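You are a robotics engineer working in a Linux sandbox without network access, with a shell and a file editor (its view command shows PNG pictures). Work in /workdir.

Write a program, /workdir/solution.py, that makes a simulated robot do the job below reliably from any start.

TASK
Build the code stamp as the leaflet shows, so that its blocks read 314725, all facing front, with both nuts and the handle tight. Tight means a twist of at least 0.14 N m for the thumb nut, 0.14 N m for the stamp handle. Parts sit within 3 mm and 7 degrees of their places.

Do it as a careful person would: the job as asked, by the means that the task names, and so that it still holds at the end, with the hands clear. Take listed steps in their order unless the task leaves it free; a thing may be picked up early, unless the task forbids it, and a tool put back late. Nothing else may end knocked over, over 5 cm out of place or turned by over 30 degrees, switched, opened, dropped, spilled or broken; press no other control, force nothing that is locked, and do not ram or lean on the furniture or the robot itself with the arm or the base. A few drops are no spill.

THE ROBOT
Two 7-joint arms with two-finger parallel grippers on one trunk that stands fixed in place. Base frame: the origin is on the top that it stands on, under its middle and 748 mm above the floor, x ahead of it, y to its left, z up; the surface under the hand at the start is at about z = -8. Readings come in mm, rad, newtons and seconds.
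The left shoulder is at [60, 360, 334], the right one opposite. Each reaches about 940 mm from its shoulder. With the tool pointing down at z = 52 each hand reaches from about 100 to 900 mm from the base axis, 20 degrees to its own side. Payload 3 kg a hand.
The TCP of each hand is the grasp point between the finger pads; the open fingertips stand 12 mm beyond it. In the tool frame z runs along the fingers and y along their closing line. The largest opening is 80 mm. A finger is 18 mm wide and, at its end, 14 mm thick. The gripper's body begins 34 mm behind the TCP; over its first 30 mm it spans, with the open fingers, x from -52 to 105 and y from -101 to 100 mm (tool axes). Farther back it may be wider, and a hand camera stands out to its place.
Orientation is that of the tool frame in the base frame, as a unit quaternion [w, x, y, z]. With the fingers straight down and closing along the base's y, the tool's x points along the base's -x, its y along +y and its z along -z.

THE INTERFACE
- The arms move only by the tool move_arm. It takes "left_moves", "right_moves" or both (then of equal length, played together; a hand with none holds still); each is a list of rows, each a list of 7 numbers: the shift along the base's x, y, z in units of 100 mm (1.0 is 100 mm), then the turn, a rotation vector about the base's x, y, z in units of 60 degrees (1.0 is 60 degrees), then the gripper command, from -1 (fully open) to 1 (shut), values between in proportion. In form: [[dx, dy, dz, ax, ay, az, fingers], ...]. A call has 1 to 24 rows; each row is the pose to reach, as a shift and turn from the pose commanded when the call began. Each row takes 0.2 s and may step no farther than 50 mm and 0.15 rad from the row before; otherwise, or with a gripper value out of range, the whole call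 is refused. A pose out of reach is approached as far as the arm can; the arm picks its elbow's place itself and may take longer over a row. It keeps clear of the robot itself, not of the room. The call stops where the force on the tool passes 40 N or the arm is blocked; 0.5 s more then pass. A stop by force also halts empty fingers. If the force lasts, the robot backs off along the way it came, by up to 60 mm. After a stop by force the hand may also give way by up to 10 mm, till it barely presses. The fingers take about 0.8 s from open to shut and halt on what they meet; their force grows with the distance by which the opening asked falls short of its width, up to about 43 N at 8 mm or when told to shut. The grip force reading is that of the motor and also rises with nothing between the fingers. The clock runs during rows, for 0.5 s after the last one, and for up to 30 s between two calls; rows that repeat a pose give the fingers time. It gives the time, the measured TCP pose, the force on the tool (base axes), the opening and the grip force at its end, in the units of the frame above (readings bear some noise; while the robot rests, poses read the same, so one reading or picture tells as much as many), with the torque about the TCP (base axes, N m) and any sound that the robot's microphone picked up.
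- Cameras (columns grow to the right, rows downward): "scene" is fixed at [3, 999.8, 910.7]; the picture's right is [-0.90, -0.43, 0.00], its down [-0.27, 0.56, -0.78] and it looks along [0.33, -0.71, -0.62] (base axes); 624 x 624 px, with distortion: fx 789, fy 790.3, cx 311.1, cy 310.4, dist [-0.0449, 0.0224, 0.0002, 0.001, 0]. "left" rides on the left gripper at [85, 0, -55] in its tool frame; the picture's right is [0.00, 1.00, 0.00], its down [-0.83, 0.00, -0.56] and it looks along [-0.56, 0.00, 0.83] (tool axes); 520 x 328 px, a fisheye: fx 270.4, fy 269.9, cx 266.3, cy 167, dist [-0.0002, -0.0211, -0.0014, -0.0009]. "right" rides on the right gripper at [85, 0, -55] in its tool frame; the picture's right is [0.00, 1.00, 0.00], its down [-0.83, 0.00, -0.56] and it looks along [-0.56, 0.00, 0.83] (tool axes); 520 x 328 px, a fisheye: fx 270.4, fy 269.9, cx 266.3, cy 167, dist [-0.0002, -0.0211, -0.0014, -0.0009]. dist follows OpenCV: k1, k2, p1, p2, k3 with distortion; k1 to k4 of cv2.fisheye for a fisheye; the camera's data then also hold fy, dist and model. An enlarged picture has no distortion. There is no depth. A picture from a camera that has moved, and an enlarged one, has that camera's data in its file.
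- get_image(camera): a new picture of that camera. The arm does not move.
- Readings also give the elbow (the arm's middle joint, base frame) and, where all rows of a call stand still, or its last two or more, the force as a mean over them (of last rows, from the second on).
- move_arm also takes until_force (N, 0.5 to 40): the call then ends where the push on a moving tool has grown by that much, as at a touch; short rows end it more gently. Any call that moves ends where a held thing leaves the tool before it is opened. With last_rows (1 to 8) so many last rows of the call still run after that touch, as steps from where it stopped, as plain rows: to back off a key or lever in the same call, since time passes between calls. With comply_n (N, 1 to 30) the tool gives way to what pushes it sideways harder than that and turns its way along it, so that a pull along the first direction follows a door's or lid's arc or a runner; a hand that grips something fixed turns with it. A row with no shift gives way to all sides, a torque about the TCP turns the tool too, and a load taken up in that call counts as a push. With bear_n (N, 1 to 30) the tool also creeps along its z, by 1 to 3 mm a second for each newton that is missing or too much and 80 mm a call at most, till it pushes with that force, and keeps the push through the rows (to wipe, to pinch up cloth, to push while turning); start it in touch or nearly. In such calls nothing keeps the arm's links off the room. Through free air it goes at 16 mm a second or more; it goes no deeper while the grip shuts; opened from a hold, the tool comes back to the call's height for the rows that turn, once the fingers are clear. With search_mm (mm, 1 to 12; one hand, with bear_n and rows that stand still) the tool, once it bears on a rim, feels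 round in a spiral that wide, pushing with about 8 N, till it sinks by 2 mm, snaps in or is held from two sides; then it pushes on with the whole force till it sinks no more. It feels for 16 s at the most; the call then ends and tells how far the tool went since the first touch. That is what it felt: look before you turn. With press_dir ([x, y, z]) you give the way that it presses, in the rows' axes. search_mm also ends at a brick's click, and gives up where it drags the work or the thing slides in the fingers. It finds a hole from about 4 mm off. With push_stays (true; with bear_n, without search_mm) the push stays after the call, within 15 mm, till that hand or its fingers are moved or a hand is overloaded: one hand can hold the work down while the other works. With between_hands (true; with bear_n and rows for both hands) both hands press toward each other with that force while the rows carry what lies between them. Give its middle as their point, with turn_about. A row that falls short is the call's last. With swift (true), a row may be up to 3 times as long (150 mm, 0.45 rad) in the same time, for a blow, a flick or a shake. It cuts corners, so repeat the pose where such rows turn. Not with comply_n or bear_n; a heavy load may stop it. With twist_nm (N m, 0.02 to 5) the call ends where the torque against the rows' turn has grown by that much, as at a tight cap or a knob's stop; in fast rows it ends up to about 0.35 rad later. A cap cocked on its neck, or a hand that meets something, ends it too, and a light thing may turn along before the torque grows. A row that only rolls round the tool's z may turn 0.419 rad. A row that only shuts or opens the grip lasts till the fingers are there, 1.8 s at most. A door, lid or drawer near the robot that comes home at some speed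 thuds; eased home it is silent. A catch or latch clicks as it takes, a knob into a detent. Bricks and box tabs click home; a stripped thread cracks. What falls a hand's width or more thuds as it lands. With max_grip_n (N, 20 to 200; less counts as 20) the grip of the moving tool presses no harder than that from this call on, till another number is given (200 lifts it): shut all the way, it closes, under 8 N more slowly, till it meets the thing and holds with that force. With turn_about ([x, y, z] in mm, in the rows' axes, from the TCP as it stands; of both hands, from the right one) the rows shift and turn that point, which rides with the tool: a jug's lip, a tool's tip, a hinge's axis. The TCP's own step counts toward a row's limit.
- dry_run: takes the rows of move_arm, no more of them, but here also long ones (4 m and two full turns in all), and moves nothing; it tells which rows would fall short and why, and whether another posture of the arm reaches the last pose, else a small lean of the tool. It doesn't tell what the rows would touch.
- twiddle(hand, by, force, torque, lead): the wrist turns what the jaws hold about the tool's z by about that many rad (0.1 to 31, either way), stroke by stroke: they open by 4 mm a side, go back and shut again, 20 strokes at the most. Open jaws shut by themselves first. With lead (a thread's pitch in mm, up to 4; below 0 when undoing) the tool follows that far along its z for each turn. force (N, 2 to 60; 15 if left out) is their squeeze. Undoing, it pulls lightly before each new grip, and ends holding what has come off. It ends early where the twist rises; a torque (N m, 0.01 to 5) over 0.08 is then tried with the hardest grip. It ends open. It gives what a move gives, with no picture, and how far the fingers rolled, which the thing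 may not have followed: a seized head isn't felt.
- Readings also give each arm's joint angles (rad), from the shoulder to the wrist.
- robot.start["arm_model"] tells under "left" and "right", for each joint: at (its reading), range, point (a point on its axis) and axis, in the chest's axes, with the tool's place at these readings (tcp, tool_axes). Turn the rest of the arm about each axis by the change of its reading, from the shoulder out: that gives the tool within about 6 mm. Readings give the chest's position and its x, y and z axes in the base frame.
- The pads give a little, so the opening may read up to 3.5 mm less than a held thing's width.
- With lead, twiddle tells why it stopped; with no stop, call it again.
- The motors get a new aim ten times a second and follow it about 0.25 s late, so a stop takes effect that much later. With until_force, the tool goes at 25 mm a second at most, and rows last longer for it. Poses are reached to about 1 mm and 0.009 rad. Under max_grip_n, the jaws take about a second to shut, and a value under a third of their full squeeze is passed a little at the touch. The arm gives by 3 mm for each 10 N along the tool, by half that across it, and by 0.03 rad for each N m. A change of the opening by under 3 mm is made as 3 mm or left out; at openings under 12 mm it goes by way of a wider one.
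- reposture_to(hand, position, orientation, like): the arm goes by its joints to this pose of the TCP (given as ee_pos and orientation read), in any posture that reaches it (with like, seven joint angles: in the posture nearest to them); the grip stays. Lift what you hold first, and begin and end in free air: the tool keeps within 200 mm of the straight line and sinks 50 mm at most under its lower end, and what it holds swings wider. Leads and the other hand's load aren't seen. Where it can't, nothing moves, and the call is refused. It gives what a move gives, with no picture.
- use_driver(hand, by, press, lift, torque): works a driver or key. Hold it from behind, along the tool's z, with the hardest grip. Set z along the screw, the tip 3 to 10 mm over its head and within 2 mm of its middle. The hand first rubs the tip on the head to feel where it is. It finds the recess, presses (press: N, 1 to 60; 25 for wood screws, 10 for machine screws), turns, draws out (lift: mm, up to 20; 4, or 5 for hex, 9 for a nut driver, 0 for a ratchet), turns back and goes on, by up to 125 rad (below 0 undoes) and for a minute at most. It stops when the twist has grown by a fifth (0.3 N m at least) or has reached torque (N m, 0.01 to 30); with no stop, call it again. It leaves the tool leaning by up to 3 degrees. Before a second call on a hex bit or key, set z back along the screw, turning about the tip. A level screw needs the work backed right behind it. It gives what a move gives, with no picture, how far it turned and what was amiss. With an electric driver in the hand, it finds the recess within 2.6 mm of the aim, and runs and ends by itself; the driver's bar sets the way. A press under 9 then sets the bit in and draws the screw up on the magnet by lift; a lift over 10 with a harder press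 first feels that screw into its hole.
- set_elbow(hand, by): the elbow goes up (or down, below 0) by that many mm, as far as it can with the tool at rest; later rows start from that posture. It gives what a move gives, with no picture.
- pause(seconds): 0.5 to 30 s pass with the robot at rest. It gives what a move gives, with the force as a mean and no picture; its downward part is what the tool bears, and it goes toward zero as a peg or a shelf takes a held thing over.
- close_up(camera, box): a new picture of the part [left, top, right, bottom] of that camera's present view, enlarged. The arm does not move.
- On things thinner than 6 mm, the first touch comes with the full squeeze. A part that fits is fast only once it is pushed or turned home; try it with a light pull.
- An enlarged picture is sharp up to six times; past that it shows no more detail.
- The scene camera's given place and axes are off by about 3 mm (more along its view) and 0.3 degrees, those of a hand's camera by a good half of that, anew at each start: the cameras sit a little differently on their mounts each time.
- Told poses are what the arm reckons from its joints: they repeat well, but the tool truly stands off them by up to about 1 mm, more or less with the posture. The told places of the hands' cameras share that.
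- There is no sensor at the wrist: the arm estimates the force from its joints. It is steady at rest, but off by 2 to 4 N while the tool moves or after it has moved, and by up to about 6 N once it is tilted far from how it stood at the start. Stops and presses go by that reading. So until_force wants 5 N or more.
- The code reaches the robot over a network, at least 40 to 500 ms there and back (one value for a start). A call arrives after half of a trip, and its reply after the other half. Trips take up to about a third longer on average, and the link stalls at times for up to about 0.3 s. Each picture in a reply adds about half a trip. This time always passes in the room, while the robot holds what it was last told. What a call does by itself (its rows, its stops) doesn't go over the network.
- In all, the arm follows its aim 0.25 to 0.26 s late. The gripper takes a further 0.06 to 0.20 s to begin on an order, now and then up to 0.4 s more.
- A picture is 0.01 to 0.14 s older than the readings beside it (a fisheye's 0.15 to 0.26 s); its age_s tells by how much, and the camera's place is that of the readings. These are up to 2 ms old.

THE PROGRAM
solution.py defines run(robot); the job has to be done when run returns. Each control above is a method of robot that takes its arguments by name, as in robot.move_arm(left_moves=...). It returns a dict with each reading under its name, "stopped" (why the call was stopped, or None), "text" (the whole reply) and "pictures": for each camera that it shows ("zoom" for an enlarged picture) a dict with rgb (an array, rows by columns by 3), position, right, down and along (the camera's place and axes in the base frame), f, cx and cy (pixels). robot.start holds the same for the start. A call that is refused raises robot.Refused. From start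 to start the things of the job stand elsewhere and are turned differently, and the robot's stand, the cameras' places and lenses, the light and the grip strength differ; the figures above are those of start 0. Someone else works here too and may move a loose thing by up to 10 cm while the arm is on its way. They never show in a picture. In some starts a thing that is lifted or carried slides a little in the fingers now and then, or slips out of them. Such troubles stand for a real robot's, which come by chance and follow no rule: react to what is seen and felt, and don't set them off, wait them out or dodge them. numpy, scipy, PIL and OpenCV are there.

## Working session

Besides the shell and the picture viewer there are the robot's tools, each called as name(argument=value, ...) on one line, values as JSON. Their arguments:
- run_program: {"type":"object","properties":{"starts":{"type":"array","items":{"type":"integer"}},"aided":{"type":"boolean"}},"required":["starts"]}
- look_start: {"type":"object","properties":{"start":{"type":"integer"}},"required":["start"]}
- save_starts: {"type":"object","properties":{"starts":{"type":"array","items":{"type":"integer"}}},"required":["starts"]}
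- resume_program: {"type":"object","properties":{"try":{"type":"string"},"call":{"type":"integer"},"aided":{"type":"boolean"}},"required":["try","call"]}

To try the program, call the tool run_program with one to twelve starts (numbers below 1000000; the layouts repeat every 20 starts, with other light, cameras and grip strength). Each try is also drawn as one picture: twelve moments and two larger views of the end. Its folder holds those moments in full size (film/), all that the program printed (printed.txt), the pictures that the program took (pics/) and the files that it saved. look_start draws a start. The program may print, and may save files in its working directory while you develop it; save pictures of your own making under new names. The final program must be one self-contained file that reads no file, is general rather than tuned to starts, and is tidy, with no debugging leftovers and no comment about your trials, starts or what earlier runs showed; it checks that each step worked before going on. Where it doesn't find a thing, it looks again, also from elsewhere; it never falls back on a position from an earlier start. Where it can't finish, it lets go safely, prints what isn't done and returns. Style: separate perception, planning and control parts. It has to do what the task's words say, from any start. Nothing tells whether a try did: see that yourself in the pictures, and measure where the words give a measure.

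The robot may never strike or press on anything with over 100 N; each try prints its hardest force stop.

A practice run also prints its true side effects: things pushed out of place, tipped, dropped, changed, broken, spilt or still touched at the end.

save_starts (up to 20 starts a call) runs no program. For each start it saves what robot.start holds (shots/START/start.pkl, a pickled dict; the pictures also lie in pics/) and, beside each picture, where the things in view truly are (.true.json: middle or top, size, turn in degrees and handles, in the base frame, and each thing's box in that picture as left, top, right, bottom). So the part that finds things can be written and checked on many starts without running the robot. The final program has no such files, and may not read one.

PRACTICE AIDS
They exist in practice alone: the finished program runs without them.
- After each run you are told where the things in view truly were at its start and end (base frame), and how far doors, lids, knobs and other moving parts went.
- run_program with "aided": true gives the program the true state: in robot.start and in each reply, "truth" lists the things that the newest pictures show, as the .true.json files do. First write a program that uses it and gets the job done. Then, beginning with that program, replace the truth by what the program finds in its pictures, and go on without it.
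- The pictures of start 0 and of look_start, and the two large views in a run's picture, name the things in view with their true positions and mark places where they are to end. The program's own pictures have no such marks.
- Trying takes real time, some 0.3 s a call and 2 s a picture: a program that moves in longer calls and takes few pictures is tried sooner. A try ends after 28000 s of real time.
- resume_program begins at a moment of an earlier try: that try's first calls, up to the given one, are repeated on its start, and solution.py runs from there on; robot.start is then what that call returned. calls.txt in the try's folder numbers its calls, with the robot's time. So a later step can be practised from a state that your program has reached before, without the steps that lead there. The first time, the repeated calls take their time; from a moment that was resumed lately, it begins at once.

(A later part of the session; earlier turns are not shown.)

```bash
cd /workdir && cat src/30_perception.py
```

```text
# ----------------------------------------------------------------------------
# Perception
# ----------------------------------------------------------------------------

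# Qualities of a pose: known for sure, in need of no second thought, just believed, worth a closer look.
CERTAIN, CONVINCING, PLAUSIBLE, FAINT = 2.0, 0.62, 0.42, 0.36
LEGIBLE = 0.72


def camera_pose(data):
    u, _, v = np.linalg.svd(np.stack([data["right"], data["down"], data["along"]], 1))
    return Pose(u @ v, data["position"])


def disc(radius):
    return cv2.getStructuringElement(cv2.MORPH_ELLIPSE, (2 * int(radius) + 1,) * 2)


def window(image, corner, size, outside=0.0):
    """The part of an image that begins at a corner, which may lie outside it."""
    shift = np.float32([[1, 0, -corner[0]], [0, 1, -corner[1]]])
    return cv2.warpAffine(image, shift, tuple(map(int, size)), borderValue=outside)


def sample(image, pixels):
    """Bilinear samples of an image at an array of (column, row) places."""
    grid = pixels.reshape(len(pixels), -1, 2).astype(np.float32)
    values = cv2.remap(image, grid, None, cv2.INTER_LINEAR, borderMode=cv2.BORDER_REPLICATE)
    return values.reshape(pixels.shape[:-1] + image.shape[2:])


class Picture:
    """An enlarged picture (a plain pinhole view) with the poses of its camera and hand."""

    def __init__(self, data, camera, tool, gap, white):
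        self.rgb, self.f, self.centre = data["rgb"], data["f"], np.array([data["cx"], data["cy"]])
        self.camera, self.tool, self.gap, self.white = camera, tool, gap, white
        self.size = np.array(self.rgb.shape[1::-1])
        self.masks = {}

    def project(self, points):
        local = self.camera.local(points)
        return self.f * local[..., :2] / np.maximum(local[..., 2:], 1.0) + self.centre

    def rays(self, pixels):
        flat = (np.asarray(pixels, float) - self.centre) / self.f
        return unit(np.concatenate([flat, np.ones_like(flat[..., :1])], -1) @ self.camera.R.T)

    def on_level(self, pixels, z):
        rays = self.rays(pixels)
        return self.camera.p + rays * ((z - self.camera.p[2]) / rays[..., 2:])

    def scale_at(self, point):
        """Pixels per mm near a point."""
        return self.f / max(self.camera.local(point)[2], 1.0)

    def contains(self, pixels, margin=0):
        return np.all((pixels >= margin) & (pixels <= self.size - 1 - margin), axis=-1)

    @cached_property
    def colour(self):
        """The smoothed picture with the camera's colour cast taken out."""
        return cv2.GaussianBlur(self.rgb.astype(np.float32) / np.float32(self.white), (0, 0), 0.9)

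    @cached_property
    def grey(self):
        return self.colour.mean(-1)

    @cached_property
    def hsv(self):
        """Hue, saturation and value; the saturation is made up for glare that outshines the board."""
        hsv = cv2.cvtColor(cv2.GaussianBlur(self.colour, (0, 0), 0.8), cv2.COLOR_RGB2HSV)
        hsv[..., 1] *= np.clip(self.colour.min(-1) / (0.7 * np.percentile(self.grey, 70)), 1, 2) ** 2
        return hsv

    def painted(self, paint):
        if paint not in self.masks:
            self.masks[paint] = np.float32(paint(self))
        return self.masks[paint]

    @cached_property
    def gripper(self):
        return self.tool, Shape(fingers(self.gap + 2.5))

    def flatten(self, image, plane, half_width, half_depth, scale):
        """The image as it lies on the plane z = 0 of a pose, with +y up; and where it is seen."""
        x = (np.arange(round(2 * half_width * scale)) + 0.5) / scale - half_width
        y = half_depth - (np.arange(round(2 * half_depth * scale)) + 0.5) / scale
        pixels = self.project(plane(np.stack([*np.meshgrid(x, y), np.zeros((len(y), len(x)))], -1)))
        blur = 0.4 * self.scale_at(plane.p) / scale
        if blur > 0.7:
            image = cv2.GaussianBlur(image, (0, 0), blur)
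        return sample(image, pixels), self.contains(pixels)

    def silhouette(self, solid, pose, shrink):
        """A solid's outline, filled, in a picture that is smaller by `shrink`; and its corner."""
        hulls = [np.clip((self.project(pose(hull)) + 0.5) / shrink - 0.5, -200, 720) for hull in solid.hulls]
        corner = np.floor(np.vstack(hulls).min(0))
        mask = np.zeros(np.int32(np.vstack(hulls).max(0) - corner + 2)[::-1], np.uint8)
        for hull in hulls:
            cv2.fillConvexPoly(mask, cv2.convexHull(np.int32((hull - corner) * 16)), 1, shift=4)
        return np.float32(mask), corner


def ramp(values, low, high):
    return np.clip((values - low) / (high - low), 0, 1)


@dataclass(frozen=True)
class Hue:
    """A paint: rates pixels from 0 to 1 by how near they are to a hue (degrees), if vivid enough.

    A glossy part mirrors the room along its outline, where edges count that much without paint.
    """

    hue: float
    spread: float
    vivid: float
    gloss: float = 0.25

    def __call__(self, picture):
        hues, saturation, _ = cv2.split(picture.hsv)
        return (ramp(np.abs(wrap(hues - self.hue)), 1.3 * self.spread, 0.7 * self.spread)
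                * ramp(saturation, self.vivid - 0.08, self.vivid + 0.08))


def unshaded(grey):
    """Brightness relative to the board, rebuilt from its sharp steps alone so that soft shadows drop out."""
    light = np.log(cv2.GaussianBlur(grey, (0, 0), 1.0) + 5)
    dx, dy = np.diff(light, axis=1, append=light[:, -1:]), np.diff(light, axis=0, append=light[-1:])
    sharp = ramp(cv2.dilate(np.hypot(dx, dy), disc(2)), 0.012, 0.03)
    sources = np.diff(dx * sharp, axis=1, prepend=0) + np.diff(dy * sharp, axis=0, prepend=0)
    rows, columns = (2 * np.cos(np.pi * np.arange(count) / count) - 2 for count in light.shape)
    light = idctn(dctn(sources) / np.minimum(rows[:, None] + columns, -1e-6))
    return np.exp(light - np.percentile(light, 60))


def black_paint(picture):
    return ramp(unshaded(picture.grey), 0.82, 0.64) * ramp(picture.hsv[..., 1], 0.4, 0.25)


def find_edges(picture, shape, pose, paint, reach, hiders):
    """Searches across each edge of the model; gives the model's points, the directions of
    search, the pixels found, how clear each find is (0 to 1), and how many there would be
    with nothing in the way."""
    points, normals, kinds = shape.edges(pose.local(picture.camera.p))
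    world = pose(points)
    pixels = picture.project(world)
    keep = picture.contains(pixels, 4)
    for place, hider in [picture.gripper, *hiders]:
        if np.linalg.norm(place(hider.middle) - pose(shape.middle)) > hider.radius + shape.radius + 70:
            continue
        local = place.local(world + 0.8 * normals @ pose.R.T)
        sight = unit(place.local(picture.camera.p) - local)
        keep &= ~hider.blocks(local - sight, sight)
    points, normals, kinds, world, pixels = (a[keep] for a in (points, normals, kinds, world, pixels))
    if not len(points):
        return points, pixels, pixels, np.zeros(0), len(keep)

    across = unit(picture.project(world + 0.1 * normals @ pose.R.T) - pixels)
    along = across[:, ::-1] * [1, -1]
    scale = picture.scale_at(pose.p)
    radius = max(2.0, reach * scale)
    offsets = np.arange(-np.ceil(radius) - 4, np.ceil(radius) + 4.1, 0.5)
    grid = (pixels[:, None, None] + across[:, None, None] * offsets[:, None, None]
            + along[:, None, None] * np.arange(-2, 3)[:, None])
    colours = sample(picture.colour, grid).mean(2)
    change = (colours[:, 8:-4] - colours[:, 4:-8]) / np.sqrt(colours[:, 6:-6].mean(-1, keepdims=True).mean(1, keepdims=True) + 10)
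    score = np.linalg.norm(change, axis=-1)
    dark_inside = (kinds == HOLE) | (kinds == OUTLINE) & (paint is black_paint)
    score[dark_inside] *= change[dark_inside].mean(-1) > 0
    if isinstance(paint, Hue):
        painted = sample(picture.painted(paint), grid).mean(2)
        inside = cv2.dilate(painted, np.ones((1, int(2 * scale) + 1), np.uint8), anchor=(int(2 * scale), 0))
        leaves = np.maximum(ramp(inside[:, :-12] - painted[:, 12:], 0, 0.5), paint.gloss)
        score[kinds == OUTLINE] *= leaves[kinds == OUTLINE]
    offsets = offsets[7:-7]
    before, peak, after = score[:, :-2], score[:, 1:-1], score[:, 2:]
    peak = peak * (peak >= np.maximum(before, after))
    best = np.arange(len(points)), (peak * np.exp(-0.5 * (offsets / radius) ** 2)).argmax(1)
    before, peak, after = before[best], peak[best], after[best]
    shift = 0.25 * (before - after) / np.minimum(before - 2 * peak + after, -1e-6)
    found = pixels + across * (offsets[best[1]] + np.clip(shift, -0.25, 0.25))[:, None]
    clear = ramp(peak, 0.2, 1.0)
    return points, across, found, clear * np.where(kinds == CREASE, 0.5, 1.0), len(keep)


def stiffness(shift, degrees, axes=np.eye(3)):
    """How firmly a pose is known, from its likely shifts and turns about the given axes."""
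    spread = np.r_[np.broadcast_to(shift, 3), np.radians(np.broadcast_to(degrees, 3))]
    both = np.kron(np.eye(2), axes)
    return both @ np.diag(spread ** -2.0) @ both.T


def fit(shape, guess, pictures, prior, reach, paint=None, hiders=(), calibrate=False):
    """Fits a model to the edges in pictures, starting within `reach` mm of the truth.

    Gives the pose, the share of the model's edges that were found, and the correction to
    the camera's mount (none unless calibrate is set).
    """
    pose, mount = guess, Pose()
    cameras = [picture.camera for picture in pictures]
    priors = np.zeros((12, 12))
    priors[:6, :6] = prior
    priors[6:, 6:] = stiffness(2.0, 0.25) if calibrate else stiffness(1e-3, 1e-4)
    support = 0.0
    for span in [*np.geomspace(reach, 0.5, 7), 0.5]:
        slopes, misses, weights, tolerances, total = [], [], [], [], 0
        for picture in pictures:
            points, across, found, clear, count = find_edges(picture, shape, pose, paint, span, hiders)
            total += count
            world = pose(points)
            local = picture.camera.local(world)
            scale = picture.scale_at(pose.p)
            pull = np.c_[across, -(across * local[:, :2]).sum(1) / local[:, 2]] * picture.f / local[:, 2:]
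            pull_world = pull @ picture.camera.R.T
            slopes.append(np.c_[pull_world, np.cross(world - pose.p, pull_world), -pull, -np.cross(local, pull)])
            misses.append(((picture.project(world) - found) * across).sum(1))
            weights.append(clear * 0.25 / (0.3 + 0.06 * scale) ** 2)
            tolerances.append(np.full(len(points), max(0.5 * span * scale, 1.0)))
        slopes, misses, weights, tolerances = map(np.concatenate, (slopes, misses, weights, tolerances))
        if len(misses) < 12:
            return guess, 0.0, Pose()
        offset = np.r_[guess.step_to(pose), Pose().step_to(mount)]
        step = np.zeros(12)
        for _ in range(6):
            trust = weights / (1 + ((misses + slopes @ step) / tolerances) ** 2) ** 2
            step = -np.linalg.solve(slopes.T @ (slopes * trust[:, None]) + priors,
                                    slopes.T @ (trust * misses) + priors @ offset)
        pose = pose.nudged(step[:6])
        hits = (weights > 0) & (np.abs(misses + slopes @ step) < 1.3 * tolerances)
        support = float(hits.sum() / max(len(hits), 0.4 * total))
        if calibrate:
            mount = mount @ Pose().nudged(step[6:])
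            for picture, camera in zip(pictures, cameras):
                picture.camera = camera @ mount
    return pose, support, mount


def best_match(image, template, angles):
    """The best place (row, column) and angle of a turned template in an image, and its score."""
    side = int(np.hypot(*template.shape)) | 1
    best = (-1.0, None, None)
    for angle in angles:
        warp = cv2.getRotationMatrix2D((np.array(template.shape[::-1]) - 1) / 2, angle, 1)
        warp[:, 2] += (side - np.array(template.shape[::-1])) / 2
        turned = cv2.warpAffine(template, warp, (side, side), borderMode=cv2.BORDER_REPLICATE)
        mask = cv2.warpAffine(np.ones_like(template), warp, (side, side))
        padded = cv2.copyMakeBorder(image, *[side // 2] * 4, cv2.BORDER_REFLECT)
        scores = cv2.matchTemplate(padded, turned, cv2.TM_CCOEFF_NORMED, mask=np.float32(mask > 0.9))
        scores[~(np.abs(scores) <= 1)] = 0
        place = np.unravel_index(scores.argmax(), scores.shape)
        best = max(best, (scores[place], place, angle), key=lambda match: match[0])
    return best


def find_frame(picture, centre):
    """Looks for the row of six dark pockets round a place; gives the frame's pose or None."""
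    half = 260
    image, seen = picture.flatten(np.log(picture.grey + 5), Pose(p=centre), half, half, 0.5)
    image[~seen] = np.median(image)
    image += np.random.default_rng(0).normal(0, 0.02, image.shape).astype(np.float32)
    template = np.ones((32, 150), np.float32)
    for x in POCKETS_X:
        template[7:25, int(68 + x):int(82 + x)] = 0
    template = cv2.resize(template, None, fx=0.5, fy=0.5, interpolation=cv2.INTER_AREA)
    score, (row, column), yaw = best_match(image, template, range(-180, 0, 3))
    if score < 0.45:
        return None
    middle = picture.project(centre + [2 * column + 1 - half, half - 2 * row - 1, 0])
    fits = [fit(FRAME, Pose(turn("z", yaw), picture.on_level(middle, centre[2] + dz)), [picture],
                stiffness(10, (0.3, 0.3, 3)), 4.0) for dz in (-12, 0, 12)]
    pose, support, _ = max(fits, key=lambda result: result[1])
    return pose if support > 0.5 else None


def board_white(picture, frame):
    """The colour cast of a picture, from the bare grey board behind the frame."""
    patch, seen = picture.flatten(picture.rgb, frame @ Pose(p=[0, 60, BOARD_Z]), 90, 50, 0.5)
    colour = np.median(patch[seen], axis=0)
    return colour / colour.mean()


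@dataclass(eq=False)
class Part:
    """One loose part: what it looks like, where it belongs in the frame, and where it is."""

    name: str
    kind: Kind
    paint: object
    place: Pose = None
    digit: str = None
    pose: Pose = None

    @property
    def shape(self):
        return self.kind.shape

    @property
    def middle(self):
        return self.pose(self.shape.middle)


def kit_parts():
    """The parts in the leaflet's order, and the two spare blocks."""
    paints = {"3": Hue(45, 11, 0.4), "1": Hue(2, 12, 0.35), "4": Hue(124, 40, 0.18),
              "7": Hue(277, 28, 0.2), "2": Hue(22, 11, 0.5), "5": Hue(220, 28, 0.28)}
    brass = Hue(41, 17, 0.35)
    wanted = [Part(f"block {digit}", BLOCKS, paints[digit], Pose(p=[x, 0, -0.9]), digit)
              for digit, x in zip(CODE, POCKETS_X)]
    wanted.append(Part("back plate", PLATES, black_paint, Pose(p=[0, 0, PLATE_TOP])))
    wanted += [Part(f"{side} thumb nut", NUTS, brass, Pose(p=[x, 0, PLATE_TOP + 7.5]))
               for side, x in zip(("left", "right"), POSTS_X)]
    wanted.append(Part("handle", HANDLES, Hue(29, 22, 0.28, gloss=0.5), Pose(p=[0, 0, PLATE_TOP])))
    return wanted, [Part("block 6", BLOCKS, Hue(343, 24, 0.2)), Part("block 0", BLOCKS, None)]


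class Cover:
    """Rates outlines of a part in a picture: +1 for each mm2 of its paint, -1 for each without."""
< truncated lines 322-389 >
... """How high the middle of a shape is when its lowest point touches a level top."""
    return -((shape.corners - shape.middle) @ R[2]).min()


def outline_guesses(covers, orientations, near, reach, level):
    """A pose for each orientation that best covers the paint in all pictures; the best first."""
    shape, guesses = covers[0].shape, []
    for R in orientations:
        pose = Pose(R, near - R @ shape.middle)
        normal = 1e-3 * np.outer(UP, UP)
        target = normal @ UP * (level + resting_height(shape, R))
        for cover in covers:
            ray = cover.best_ray(pose, reach)
            across = np.eye(3) - np.outer(ray, ray)
            normal, target = normal + across, target + across @ cover.picture.camera.p
        guesses.append(pose.shifted(np.linalg.solve(normal, target) - near))
    return sorted(guesses, key=lambda guess: -sum(cover.gain(guess) for cover in covers))


def distinct(shape, poses, count):
    """The first few poses that don't fill nearly the same space."""
    kept = []
    for pose in poses:
        if len(kept) < count and all(shape.distance(other.local(pose(shape.corners))).max() > 2.5 for other in kept):
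            kept.append(pose)
    return kept


def best_fit(part, covers, guesses, prior, hiders, reach=None, floor=-np.inf):
    """The best of the fits from several guesses, and its quality (0 to 1), which falls under the floor."""
    pictures = [cover.picture for cover in covers]
    reach = reach or max(2.5, part.shape.radius / 15)
    fits = [fit(part.shape, guess, pictures, prior, reach, part.paint, hiders)[:2] for guess in guesses]
    rated = [(pose, support * np.mean([cover.share(pose) for cover in covers])
              * ramp(pose(part.shape.corners)[:, 2].min() - floor, -8, -2)) for pose, support in fits]
    return max(rated, key=lambda result: result[1])


def tidied(kind, pose):
    """A round part's pose with its x axis level."""
    if not kind.pitch:
        return pose
    axis = pose.R[:, 2]
    return Pose(turn("z", heading(axis) + 90) @ turn("x", angle_between(axis, UP)), pose.p)


def spot(part, picture, frame, hiders):
    """All poses, with their quality, in which a part may be lying in a wide picture."""
    level = frame([0, 0, BOARD_Z])[2]
    if part.paint is None:
        return spot_by_print(picture, level, hiders)
    cover = Cover(picture, part, picture.on_level(picture.size / 2, level), hiders)
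    found = []
    for near in cover.blobs(level + 14):
        if BOARD.distance(frame.local(near) * [1, 1, 0] + UP * BOARD_Z) > (1 if part.kind is PLATES else 80):
            continue
        guesses = [outline_guesses([cover], orientations, near, 0.6 * part.shape.radius,
                                   level + 10 * (part.kind is PLATES))[0]
                   for orientations in resting_orientations(part.kind)]
        fits = [best_fit(part, [cover], [guess], stiffness((4, 4, 1), (2, 2, 10)), hiders)
                for guess in guesses if cover.share(guess) > 0.6]
        fits = [(pose, quality * (1 if pose.tilt < 30 else 0.87)) for pose, quality in fits]
        found += sorted(fits, key=lambda result: -result[1])[:1]
    return [(tidied(part.kind, pose), quality) for pose, quality in found]


def spot_by_print(picture, level, hiders):
    """The white block, which has no colour to go by: the black 0 on its top."""
    centre, half = picture.on_level(picture.size / 2, level + 32), 160
    colour, seen = picture.flatten(np.log(picture.colour + 5), Pose(p=centre), half, half, 1)
    image = colour.mean(-1)
    image[~seen | (np.ptp(colour, axis=-1) > 0.28)] = np.median(image)
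    image += np.random.default_rng(0).normal(0, 0.05, image.shape).astype(np.float32)
    template = cv2.GaussianBlur(np.pad(1 - DIGITS["0"], ((1, 1), (2, 2)), constant_values=1), (0, 0), 0.6)
    score, (row, column), yaw = best_match(image, template, range(0, 360, 12))
    pose = Pose(turn("z", yaw), centre + [column + 0.5 - half, half - row - 0.5, -16])
    return [(pose, score - 0.25)] if score > 0.8 else []


def cover_round(picture, part, pose, hiders):
    """A cover for a part that is thought to be near a pose."""
    return Cover(picture, part, pose(part.shape.middle), hiders, pose(part.shape.corners)[:, 2].min() + 2)


def measure(part, pictures, sighting, level, hiders):
    """The pose of a part in close pictures from several sides, however it lies; and its quality."""
    covers = [cover_round(picture, part, sighting, hiders) for picture in pictures]
    near = sighting(part.shape.middle)
    guesses = [sighting] + [outline_guesses(covers, orientations, near, 22, level)[0]
                            for orientations in resting_orientations(part.kind)]
    pose, quality = best_fit(part, covers, guesses, stiffness(3, 8), hiders, floor=level)
    if quality < CONVINCING:
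        rng = np.random.default_rng(0)
        guesses, near = [pose, *guesses], pose(part.shape.middle)
        for spread in (0.5, 0.25, 0.12, 0.05):
            tried = [from_rotvec(rng.normal(0, spread, 3) * (k > 0)) @ guess.R
                     for guess in distinct(part.shape, guesses, 5) for k in range(40)]
            guesses = outline_guesses(covers, tried, near, 12, level)
            near = guesses[0](part.shape.middle)
        other = best_fit(part, covers, distinct(part.shape, guesses, 4), stiffness(3, 10), hiders, floor=level)
        if other[1] > quality + 0.04:
            pose, quality = other
    pose = tidied(part.kind, pose)
    if pose.tilt < 8:
        levelled = Pose(swing(pose.R[:, 2], UP) @ pose.R, pose.p)
        other = best_fit(part, covers, [levelled], stiffness(2, (0.02, 0.02, 3)), hiders, 1.5)
        if other[1] > quality - 0.12:
            pose, quality = other
    return tidied(part.kind, pose), quality


def remeasure(part, picture, pose, hiders):
    """The pose of a part that is thought to be within a few mm of a pose; and its quality."""
    return best_fit(part, [cover_round(picture, part, pose, hiders)], [pose], stiffness((2, 2, 1), 2), hiders, 2.5)


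def measure_on_axis(part, picture, pose, hiders):
    """The pose of a part that can only have moved up or down; and its quality."""
    guesses = [pose.raised(dz) for dz in (0, 2.5)]
    return best_fit(part, [cover_round(picture, part, pose, hiders)], guesses, stiffness((0.3, 0.3, 3), 0.3), hiders)


def measure_thread(thread, picture, frame):
    """The frame's pose that puts the end of a post or stud where it is seen; and its quality."""
    guesses = [frame.shifted([x, y, 0]) for x, y in product((0, -3, 3), repeat=2)]
    fits = [fit(thread, guess, [picture], stiffness((4, 4, 0.01), 0.001), 2)[:2] for guess in guesses]
    return max(fits, key=lambda result: result[1] - 0.02 * frame.gap_to(result[0])[0])


def measure_stamp(pictures, frame, fitted):
    """The pose of the frame with parts fitted to it, which may have slid a few cm; and its quality."""
    stamp = Shape(FRAME.drawn[:3] + [Box(part.place(solid.low), part.place(solid.high), solid.bevel, 3.0)
                                     for part in fitted for solid in part.shape.solids[:1] if not part.kind.pitch],
                  FRAME.drawn[3:], FRAME.solids[3:])
    hiders = [(part.pose, part.shape) for part in fitted if part.kind.pitch]
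    guesses = [frame @ Pose(p=[x, y, 0]) for x, y in product((0, -8, 8, -16, 16), repeat=2)]
    prior = stiffness((8, 8, 0.05), (0.02, 0.02, 4))
    return max((fit(stamp, guess, pictures, prior, 5, None, hiders)[:2] for guess in guesses), key=lambda result: result[1])


def measure_held(part, picture, held, hiders):
    """The part's pose in the tool's frame, after it may have slid between the pads."""
    tool = picture.tool
    before = tool @ held
    cover = Cover(picture, part, before(part.shape.middle), ())
    slid = [(tool @ Pose(turn("y", pitch), [x, 0, 3]) @ Pose(p=[0, 0, -3]) @ held).raised(-drop)
            for pitch in np.linspace(-1, 1, 9) * np.degrees(8 / part.shape.radius)
            for x in (-2.5, 0, 2.5) for drop in (0, 2, 4, 6, 8, 10)]
    slid.sort(key=lambda pose: -cover.gain(pose))
    straight = [before.raised(-drop) for drop in (0, 3, 6)]
    pose, quality = best_fit(part, [cover], straight, stiffness((0.5, 0.3, 3), (0.4, 0.5, 0.4), tool.R), hiders, 2)
    loose = best_fit(part, [cover], distinct(part.shape, slid, 3), stiffness((2, 0.5, 3), (1, 4, 1), tool.R), hiders, 2)
    if loose[1] > quality + 0.08:
        pose, quality = loose
    return tool.inverse() @ pose, quality


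def read_block(picture, pose):
    """The digit on top of a block, whether the pose has its front right, and how sure that is."""
    top, _ = picture.flatten(picture.colour, pose @ Pose(p=[0, 0, 16]), 7.5, 11.5, 4)
    chroma = np.ptp(top, axis=-1) + 8
    ink = 1 - chroma / cv2.morphologyEx(chroma, cv2.MORPH_CLOSE, disc(12))
    scores = {(digit, forward): cv2.matchTemplate(
        ink, cv2.resize(glyph if forward else glyph[::-1, ::-1], None, fx=4, fy=4), cv2.TM_CCOEFF_NORMED).max()
        for digit, glyph in DIGITS.items() for forward in (True, False)}
    best = max(scores, key=scores.get)
    return *best, scores[best]


def hue_offset(part, picture):
    """By how many degrees a part's hue is off from that of its paint."""
    mask, corner = picture.silhouette(part.shape, part.pose, 1)
    hues, saturation, _ = picture.hsv[window(mask, -corner, picture.size) > 0].T
    return np.median(wrap(hues - part.paint.hue)[saturation >= np.median(saturation)])


def overlap(shape, pose, other):
    """Whether a shape in a pose would take up the same space as another part."""
    middle = pose(shape.middle)
    return min(other.shape.distance(other.pose.local(middle)), shape.distance(pose.local(other.middle))) < 3


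class Bench:
    """What is known of the work: the frame, the parts fitted to it and sightings of the others."""

    def __init__(self, frame):
        self.frame = frame
        self.wanted, spares = kit_parts()
        self.parts = self.wanted + spares
        self.fitted = {}        # how high each fitted part stands over its place
        self.sightings = []     # (quality, part, pose)

    @property
    def level(self):
        return self.frame([0, 0, BOARD_Z])[2]

    def level_at(self, place):
        """The height of the board, or near its edge and beyond that of the table."""
        inside = np.all(np.abs(self.frame.local(place) - BOARD.middle)[:2] < BOARD.half[:2] - 20)
        return self.level + (0 if inside else TABLE_Z - BOARD_Z)

    @property
    def loose(self):
        return [part for part in self.parts if part not in self.fitted]

    def goal(self, part):
        return self.frame @ part.place

    def things(self, but=()):
        """Poses and shapes of the frame and of the parts whose places are known."""
        known = [(part.pose, part.shape) for part in self.parts if part.pose is not None and part not in but]
        return known if FRAME in but else [(self.frame, FRAME), *known]

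    def settle(self):
        """Gives each loose part its best sighting that no better one contradicts."""
        for part in self.parts:
            part.pose = self.goal(part).raised(self.fitted[part]) if part in self.fitted else None
        for quality, part, pose in sorted(self.sightings, key=lambda sighting: -sighting[0]):
            others = [other for other in self.parts if other.pose is not None and quality < CERTAIN]
            if part.pose is None and not any(overlap(part.shape, pose, other) for other in others):
                part.pose = pose

    def move_frame(self, frame):
        self.frame = frame
        self.settle()

    def forget(self, part):
        """The part isn't where it was thought to be."""
        self.sightings = [(quality, seen, pose) for quality, seen, pose in self.sightings
                          if seen.paint is not part.paint or not overlap(seen.shape, pose, part)]
        self.settle()

    def presume(self, part, pose):
        self.sightings.insert(0, (CERTAIN, part, pose))
        self.settle()

    def pin(self, part, pose):
        """The part is known to be in this pose; if it is fitted, the frame lies to match."""
        if part in self.fitted:
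            offset = pose.p - self.goal(part).p
            self.frame, self.fitted[part] = self.frame.shifted(offset * [1, 1, 0]), offset[2]
        part.pose = pose
        self.sightings = [(quality, seen, place) for quality, seen, place in self.sightings
                          if seen is not part and not overlap(seen.shape, place, part)]
        self.presume(part, pose)

    def fix(self, part, pose):
        """The part has been fitted to the frame."""
        self.fitted[part] = pose.p[2] - self.goal(part).p[2]
        self.settle()

    def doubt(self, part):
        """The part may have come out of its place."""
        del self.fitted[part]
        self.pin(part, part.pose)

    def within(self, tile, part, pose):
        return tile.distance(self.frame.local(pose(part.shape.middle))) < 0

    def survey(self, picture, tile):
        """Adds what a wide picture shows on a tile; older sightings that it doesn't bear out fade."""
        def borne_out(part, pose):
            return part.paint and Cover(picture, part, pose.p, hiders).share(pose) > 0.6

        hiders = self.things(but=self.loose)
        old = [(min(quality, CONVINCING) * 0.7 if self.within(tile, part, pose) and not borne_out(part, pose)
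                else quality, part, pose) for quality, part, pose in self.sightings if part not in self.fitted]
        new = [(quality, part, pose) for part in self.loose for pose, quality in spot(part, picture, self.frame, hiders)
               if quality > FAINT and self.within(tile, part, pose)]
        self.sightings = []
        for quality, part, pose in sorted(old + new, key=lambda sighting: -sighting[0]):
            if all(seen is not part or pose.gap_to(better)[0] > 12 for _, seen, better in self.sightings):
                self.sightings.append((quality, part, pose))
        self.settle()

    def match_hues(self, picture):
        """The blocks' colours vary together from kit to kit; tunes their paints to those in a picture."""
        blocks = [part for part in self.parts if part.kind is BLOCKS and part.paint]
        shift = np.median([hue_offset(part, picture) for part in blocks
                           if part.pose is not None and picture.contains(picture.project(part.middle))] or [0])
        for part in blocks:
            part.paint = replace(part.paint, hue=part.paint.hue + shift)

    def candidates(self, part, tile):
        """Where on a tile a part has been sighted, the likeliest place first."""
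        found = [(quality + 0.2 * (pose is part.pose), pose) for quality, seen, pose in self.sightings
                 if seen is part and self.within(tile, part, pose)]
        return [pose for _, pose in sorted(found, key=lambda candidate: -candidate[0])]
```

```bash
cd /workdir && sed -n 318,392p src/30_perception.py
```

```text
class Cover:
    """Rates outlines of a part in a picture: +1 for each mm2 of its paint, -1 for each without."""

    UNSEEN = -0.25

    def __init__(self, picture, part, near, hiders, floor=-np.inf):
        """Hiders that stay under the height `floor` are left out."""
        self.picture, self.shape = picture, part.shape
        self.shrink = max(1, int(picture.scale_at(near) / 1.4))
        self.scale = picture.scale_at(near) / self.shrink
        paint = cv2.resize(picture.painted(part.paint), None, fx=1 / self.shrink, fy=1 / self.shrink,
                           interpolation=cv2.INTER_AREA)
        self.seen = np.ones_like(paint)
        for pose, shape in [picture.gripper, *hiders]:
            for solid in shape.solids:
                corners = pose(np.vstack(solid.hulls))
                if picture.camera.local(corners)[:, 2].min() > 10 and corners[:, 2].max() > floor:
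                    mask, corner = picture.silhouette(solid, pose, self.shrink)
                    behind = window(mask, -corner, paint.shape[::-1]) > 0
                    same_paint = paint[behind].sum() > 0.6 * behind.sum()
                    self.seen[behind & (same_paint | (paint < 0.5))] = 0
        self.paint = cv2.morphologyEx(paint * self.seen, cv2.MORPH_CLOSE, disc(2.5 * self.scale))
        self.seen = np.maximum(self.seen, self.paint)
        self.worth = 2 * self.paint - self.seen + self.UNSEEN * (1 - self.seen)

    def gains(self, pose, reach):
        """The outline's worth at all shifts of up to `reach` mm."""
        mask, corner = self.picture.silhouette(self.shape, pose, self.shrink)
        pad = int(reach * self.scale)
        around = window(self.worth, corner - pad, np.array(mask.shape[::-1]) + 2 * pad, self.UNSEEN)
        return cv2.matchTemplate(around, mask, cv2.TM_CCORR) / self.scale ** 2

    def gain(self, pose):
        return self.gains(pose, 0).item()

    def share(self, pose):
        """How far the outline is painted, where it is in sight, and a ring round it isn't."""
        mask, corner = self.picture.silhouette(self.shape, pose, self.shrink)
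        pad = int(12 * self.scale)
        mask = np.pad(mask, pad)
        ring = cv2.dilate(mask, disc(pad)) - cv2.dilate(mask, disc(pad // 2))
        paint, seen = (window(image, corner - pad, mask.shape[::-1]) for image in (self.paint, self.seen))
        inside = (paint * mask).sum() / max((seen * mask).sum(), 0.4 * mask.sum(), 1)
        outside = (paint * ring).sum() / max(ring.sum(), 1)
        return float(inside * (1 - ramp(outside, 0.2, 0.7)))

    def best_ray(self, pose, reach):
        """The ray on which the part's middle covers most, if it keeps its orientation."""
        gains = self.gains(pose, reach)
        shift = np.array(np.unravel_index(gains.argmax(), gains.shape)[::-1]) - len(gains) // 2
        return self.picture.rays(self.picture.project(pose(self.shape.middle)) + shift * self.shrink)

    def blobs(self, level):
        """Places on a level where patches of the part's paint lie."""
        patches = cv2.morphologyEx(np.uint8(self.paint > 0.6), cv2.MORPH_OPEN, disc(4 * self.scale))
        _, _, stats, centres = cv2.connectedComponentsWithStats(patches)
        areas = stats[1:, cv2.CC_STAT_AREA] / self.scale ** 2
        sized = (areas > 6 * self.shape.radius) & (areas < 300 * self.shape.radius)
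        return self.picture.on_level((centres[1:][sized] + 0.5) * self.shrink, level)


def resting_orientations(kind):
    """For each face that a part can rest on, its orientations all round."""
    step = int(np.degrees(5.5 / kind.shape.radius))
    return [[turn("z", yaw) @ swing(unit(up), UP) for yaw in range(0, 1 if kind.pitch and not up[1] else 360, step)]
            for up in kind.rests]


def resting_height(shape, R):
    """How high the middle of a shape is when its lowest point touches a level top."""
    return -((shape.corners - shape.middle) @ R[2]).min()
```

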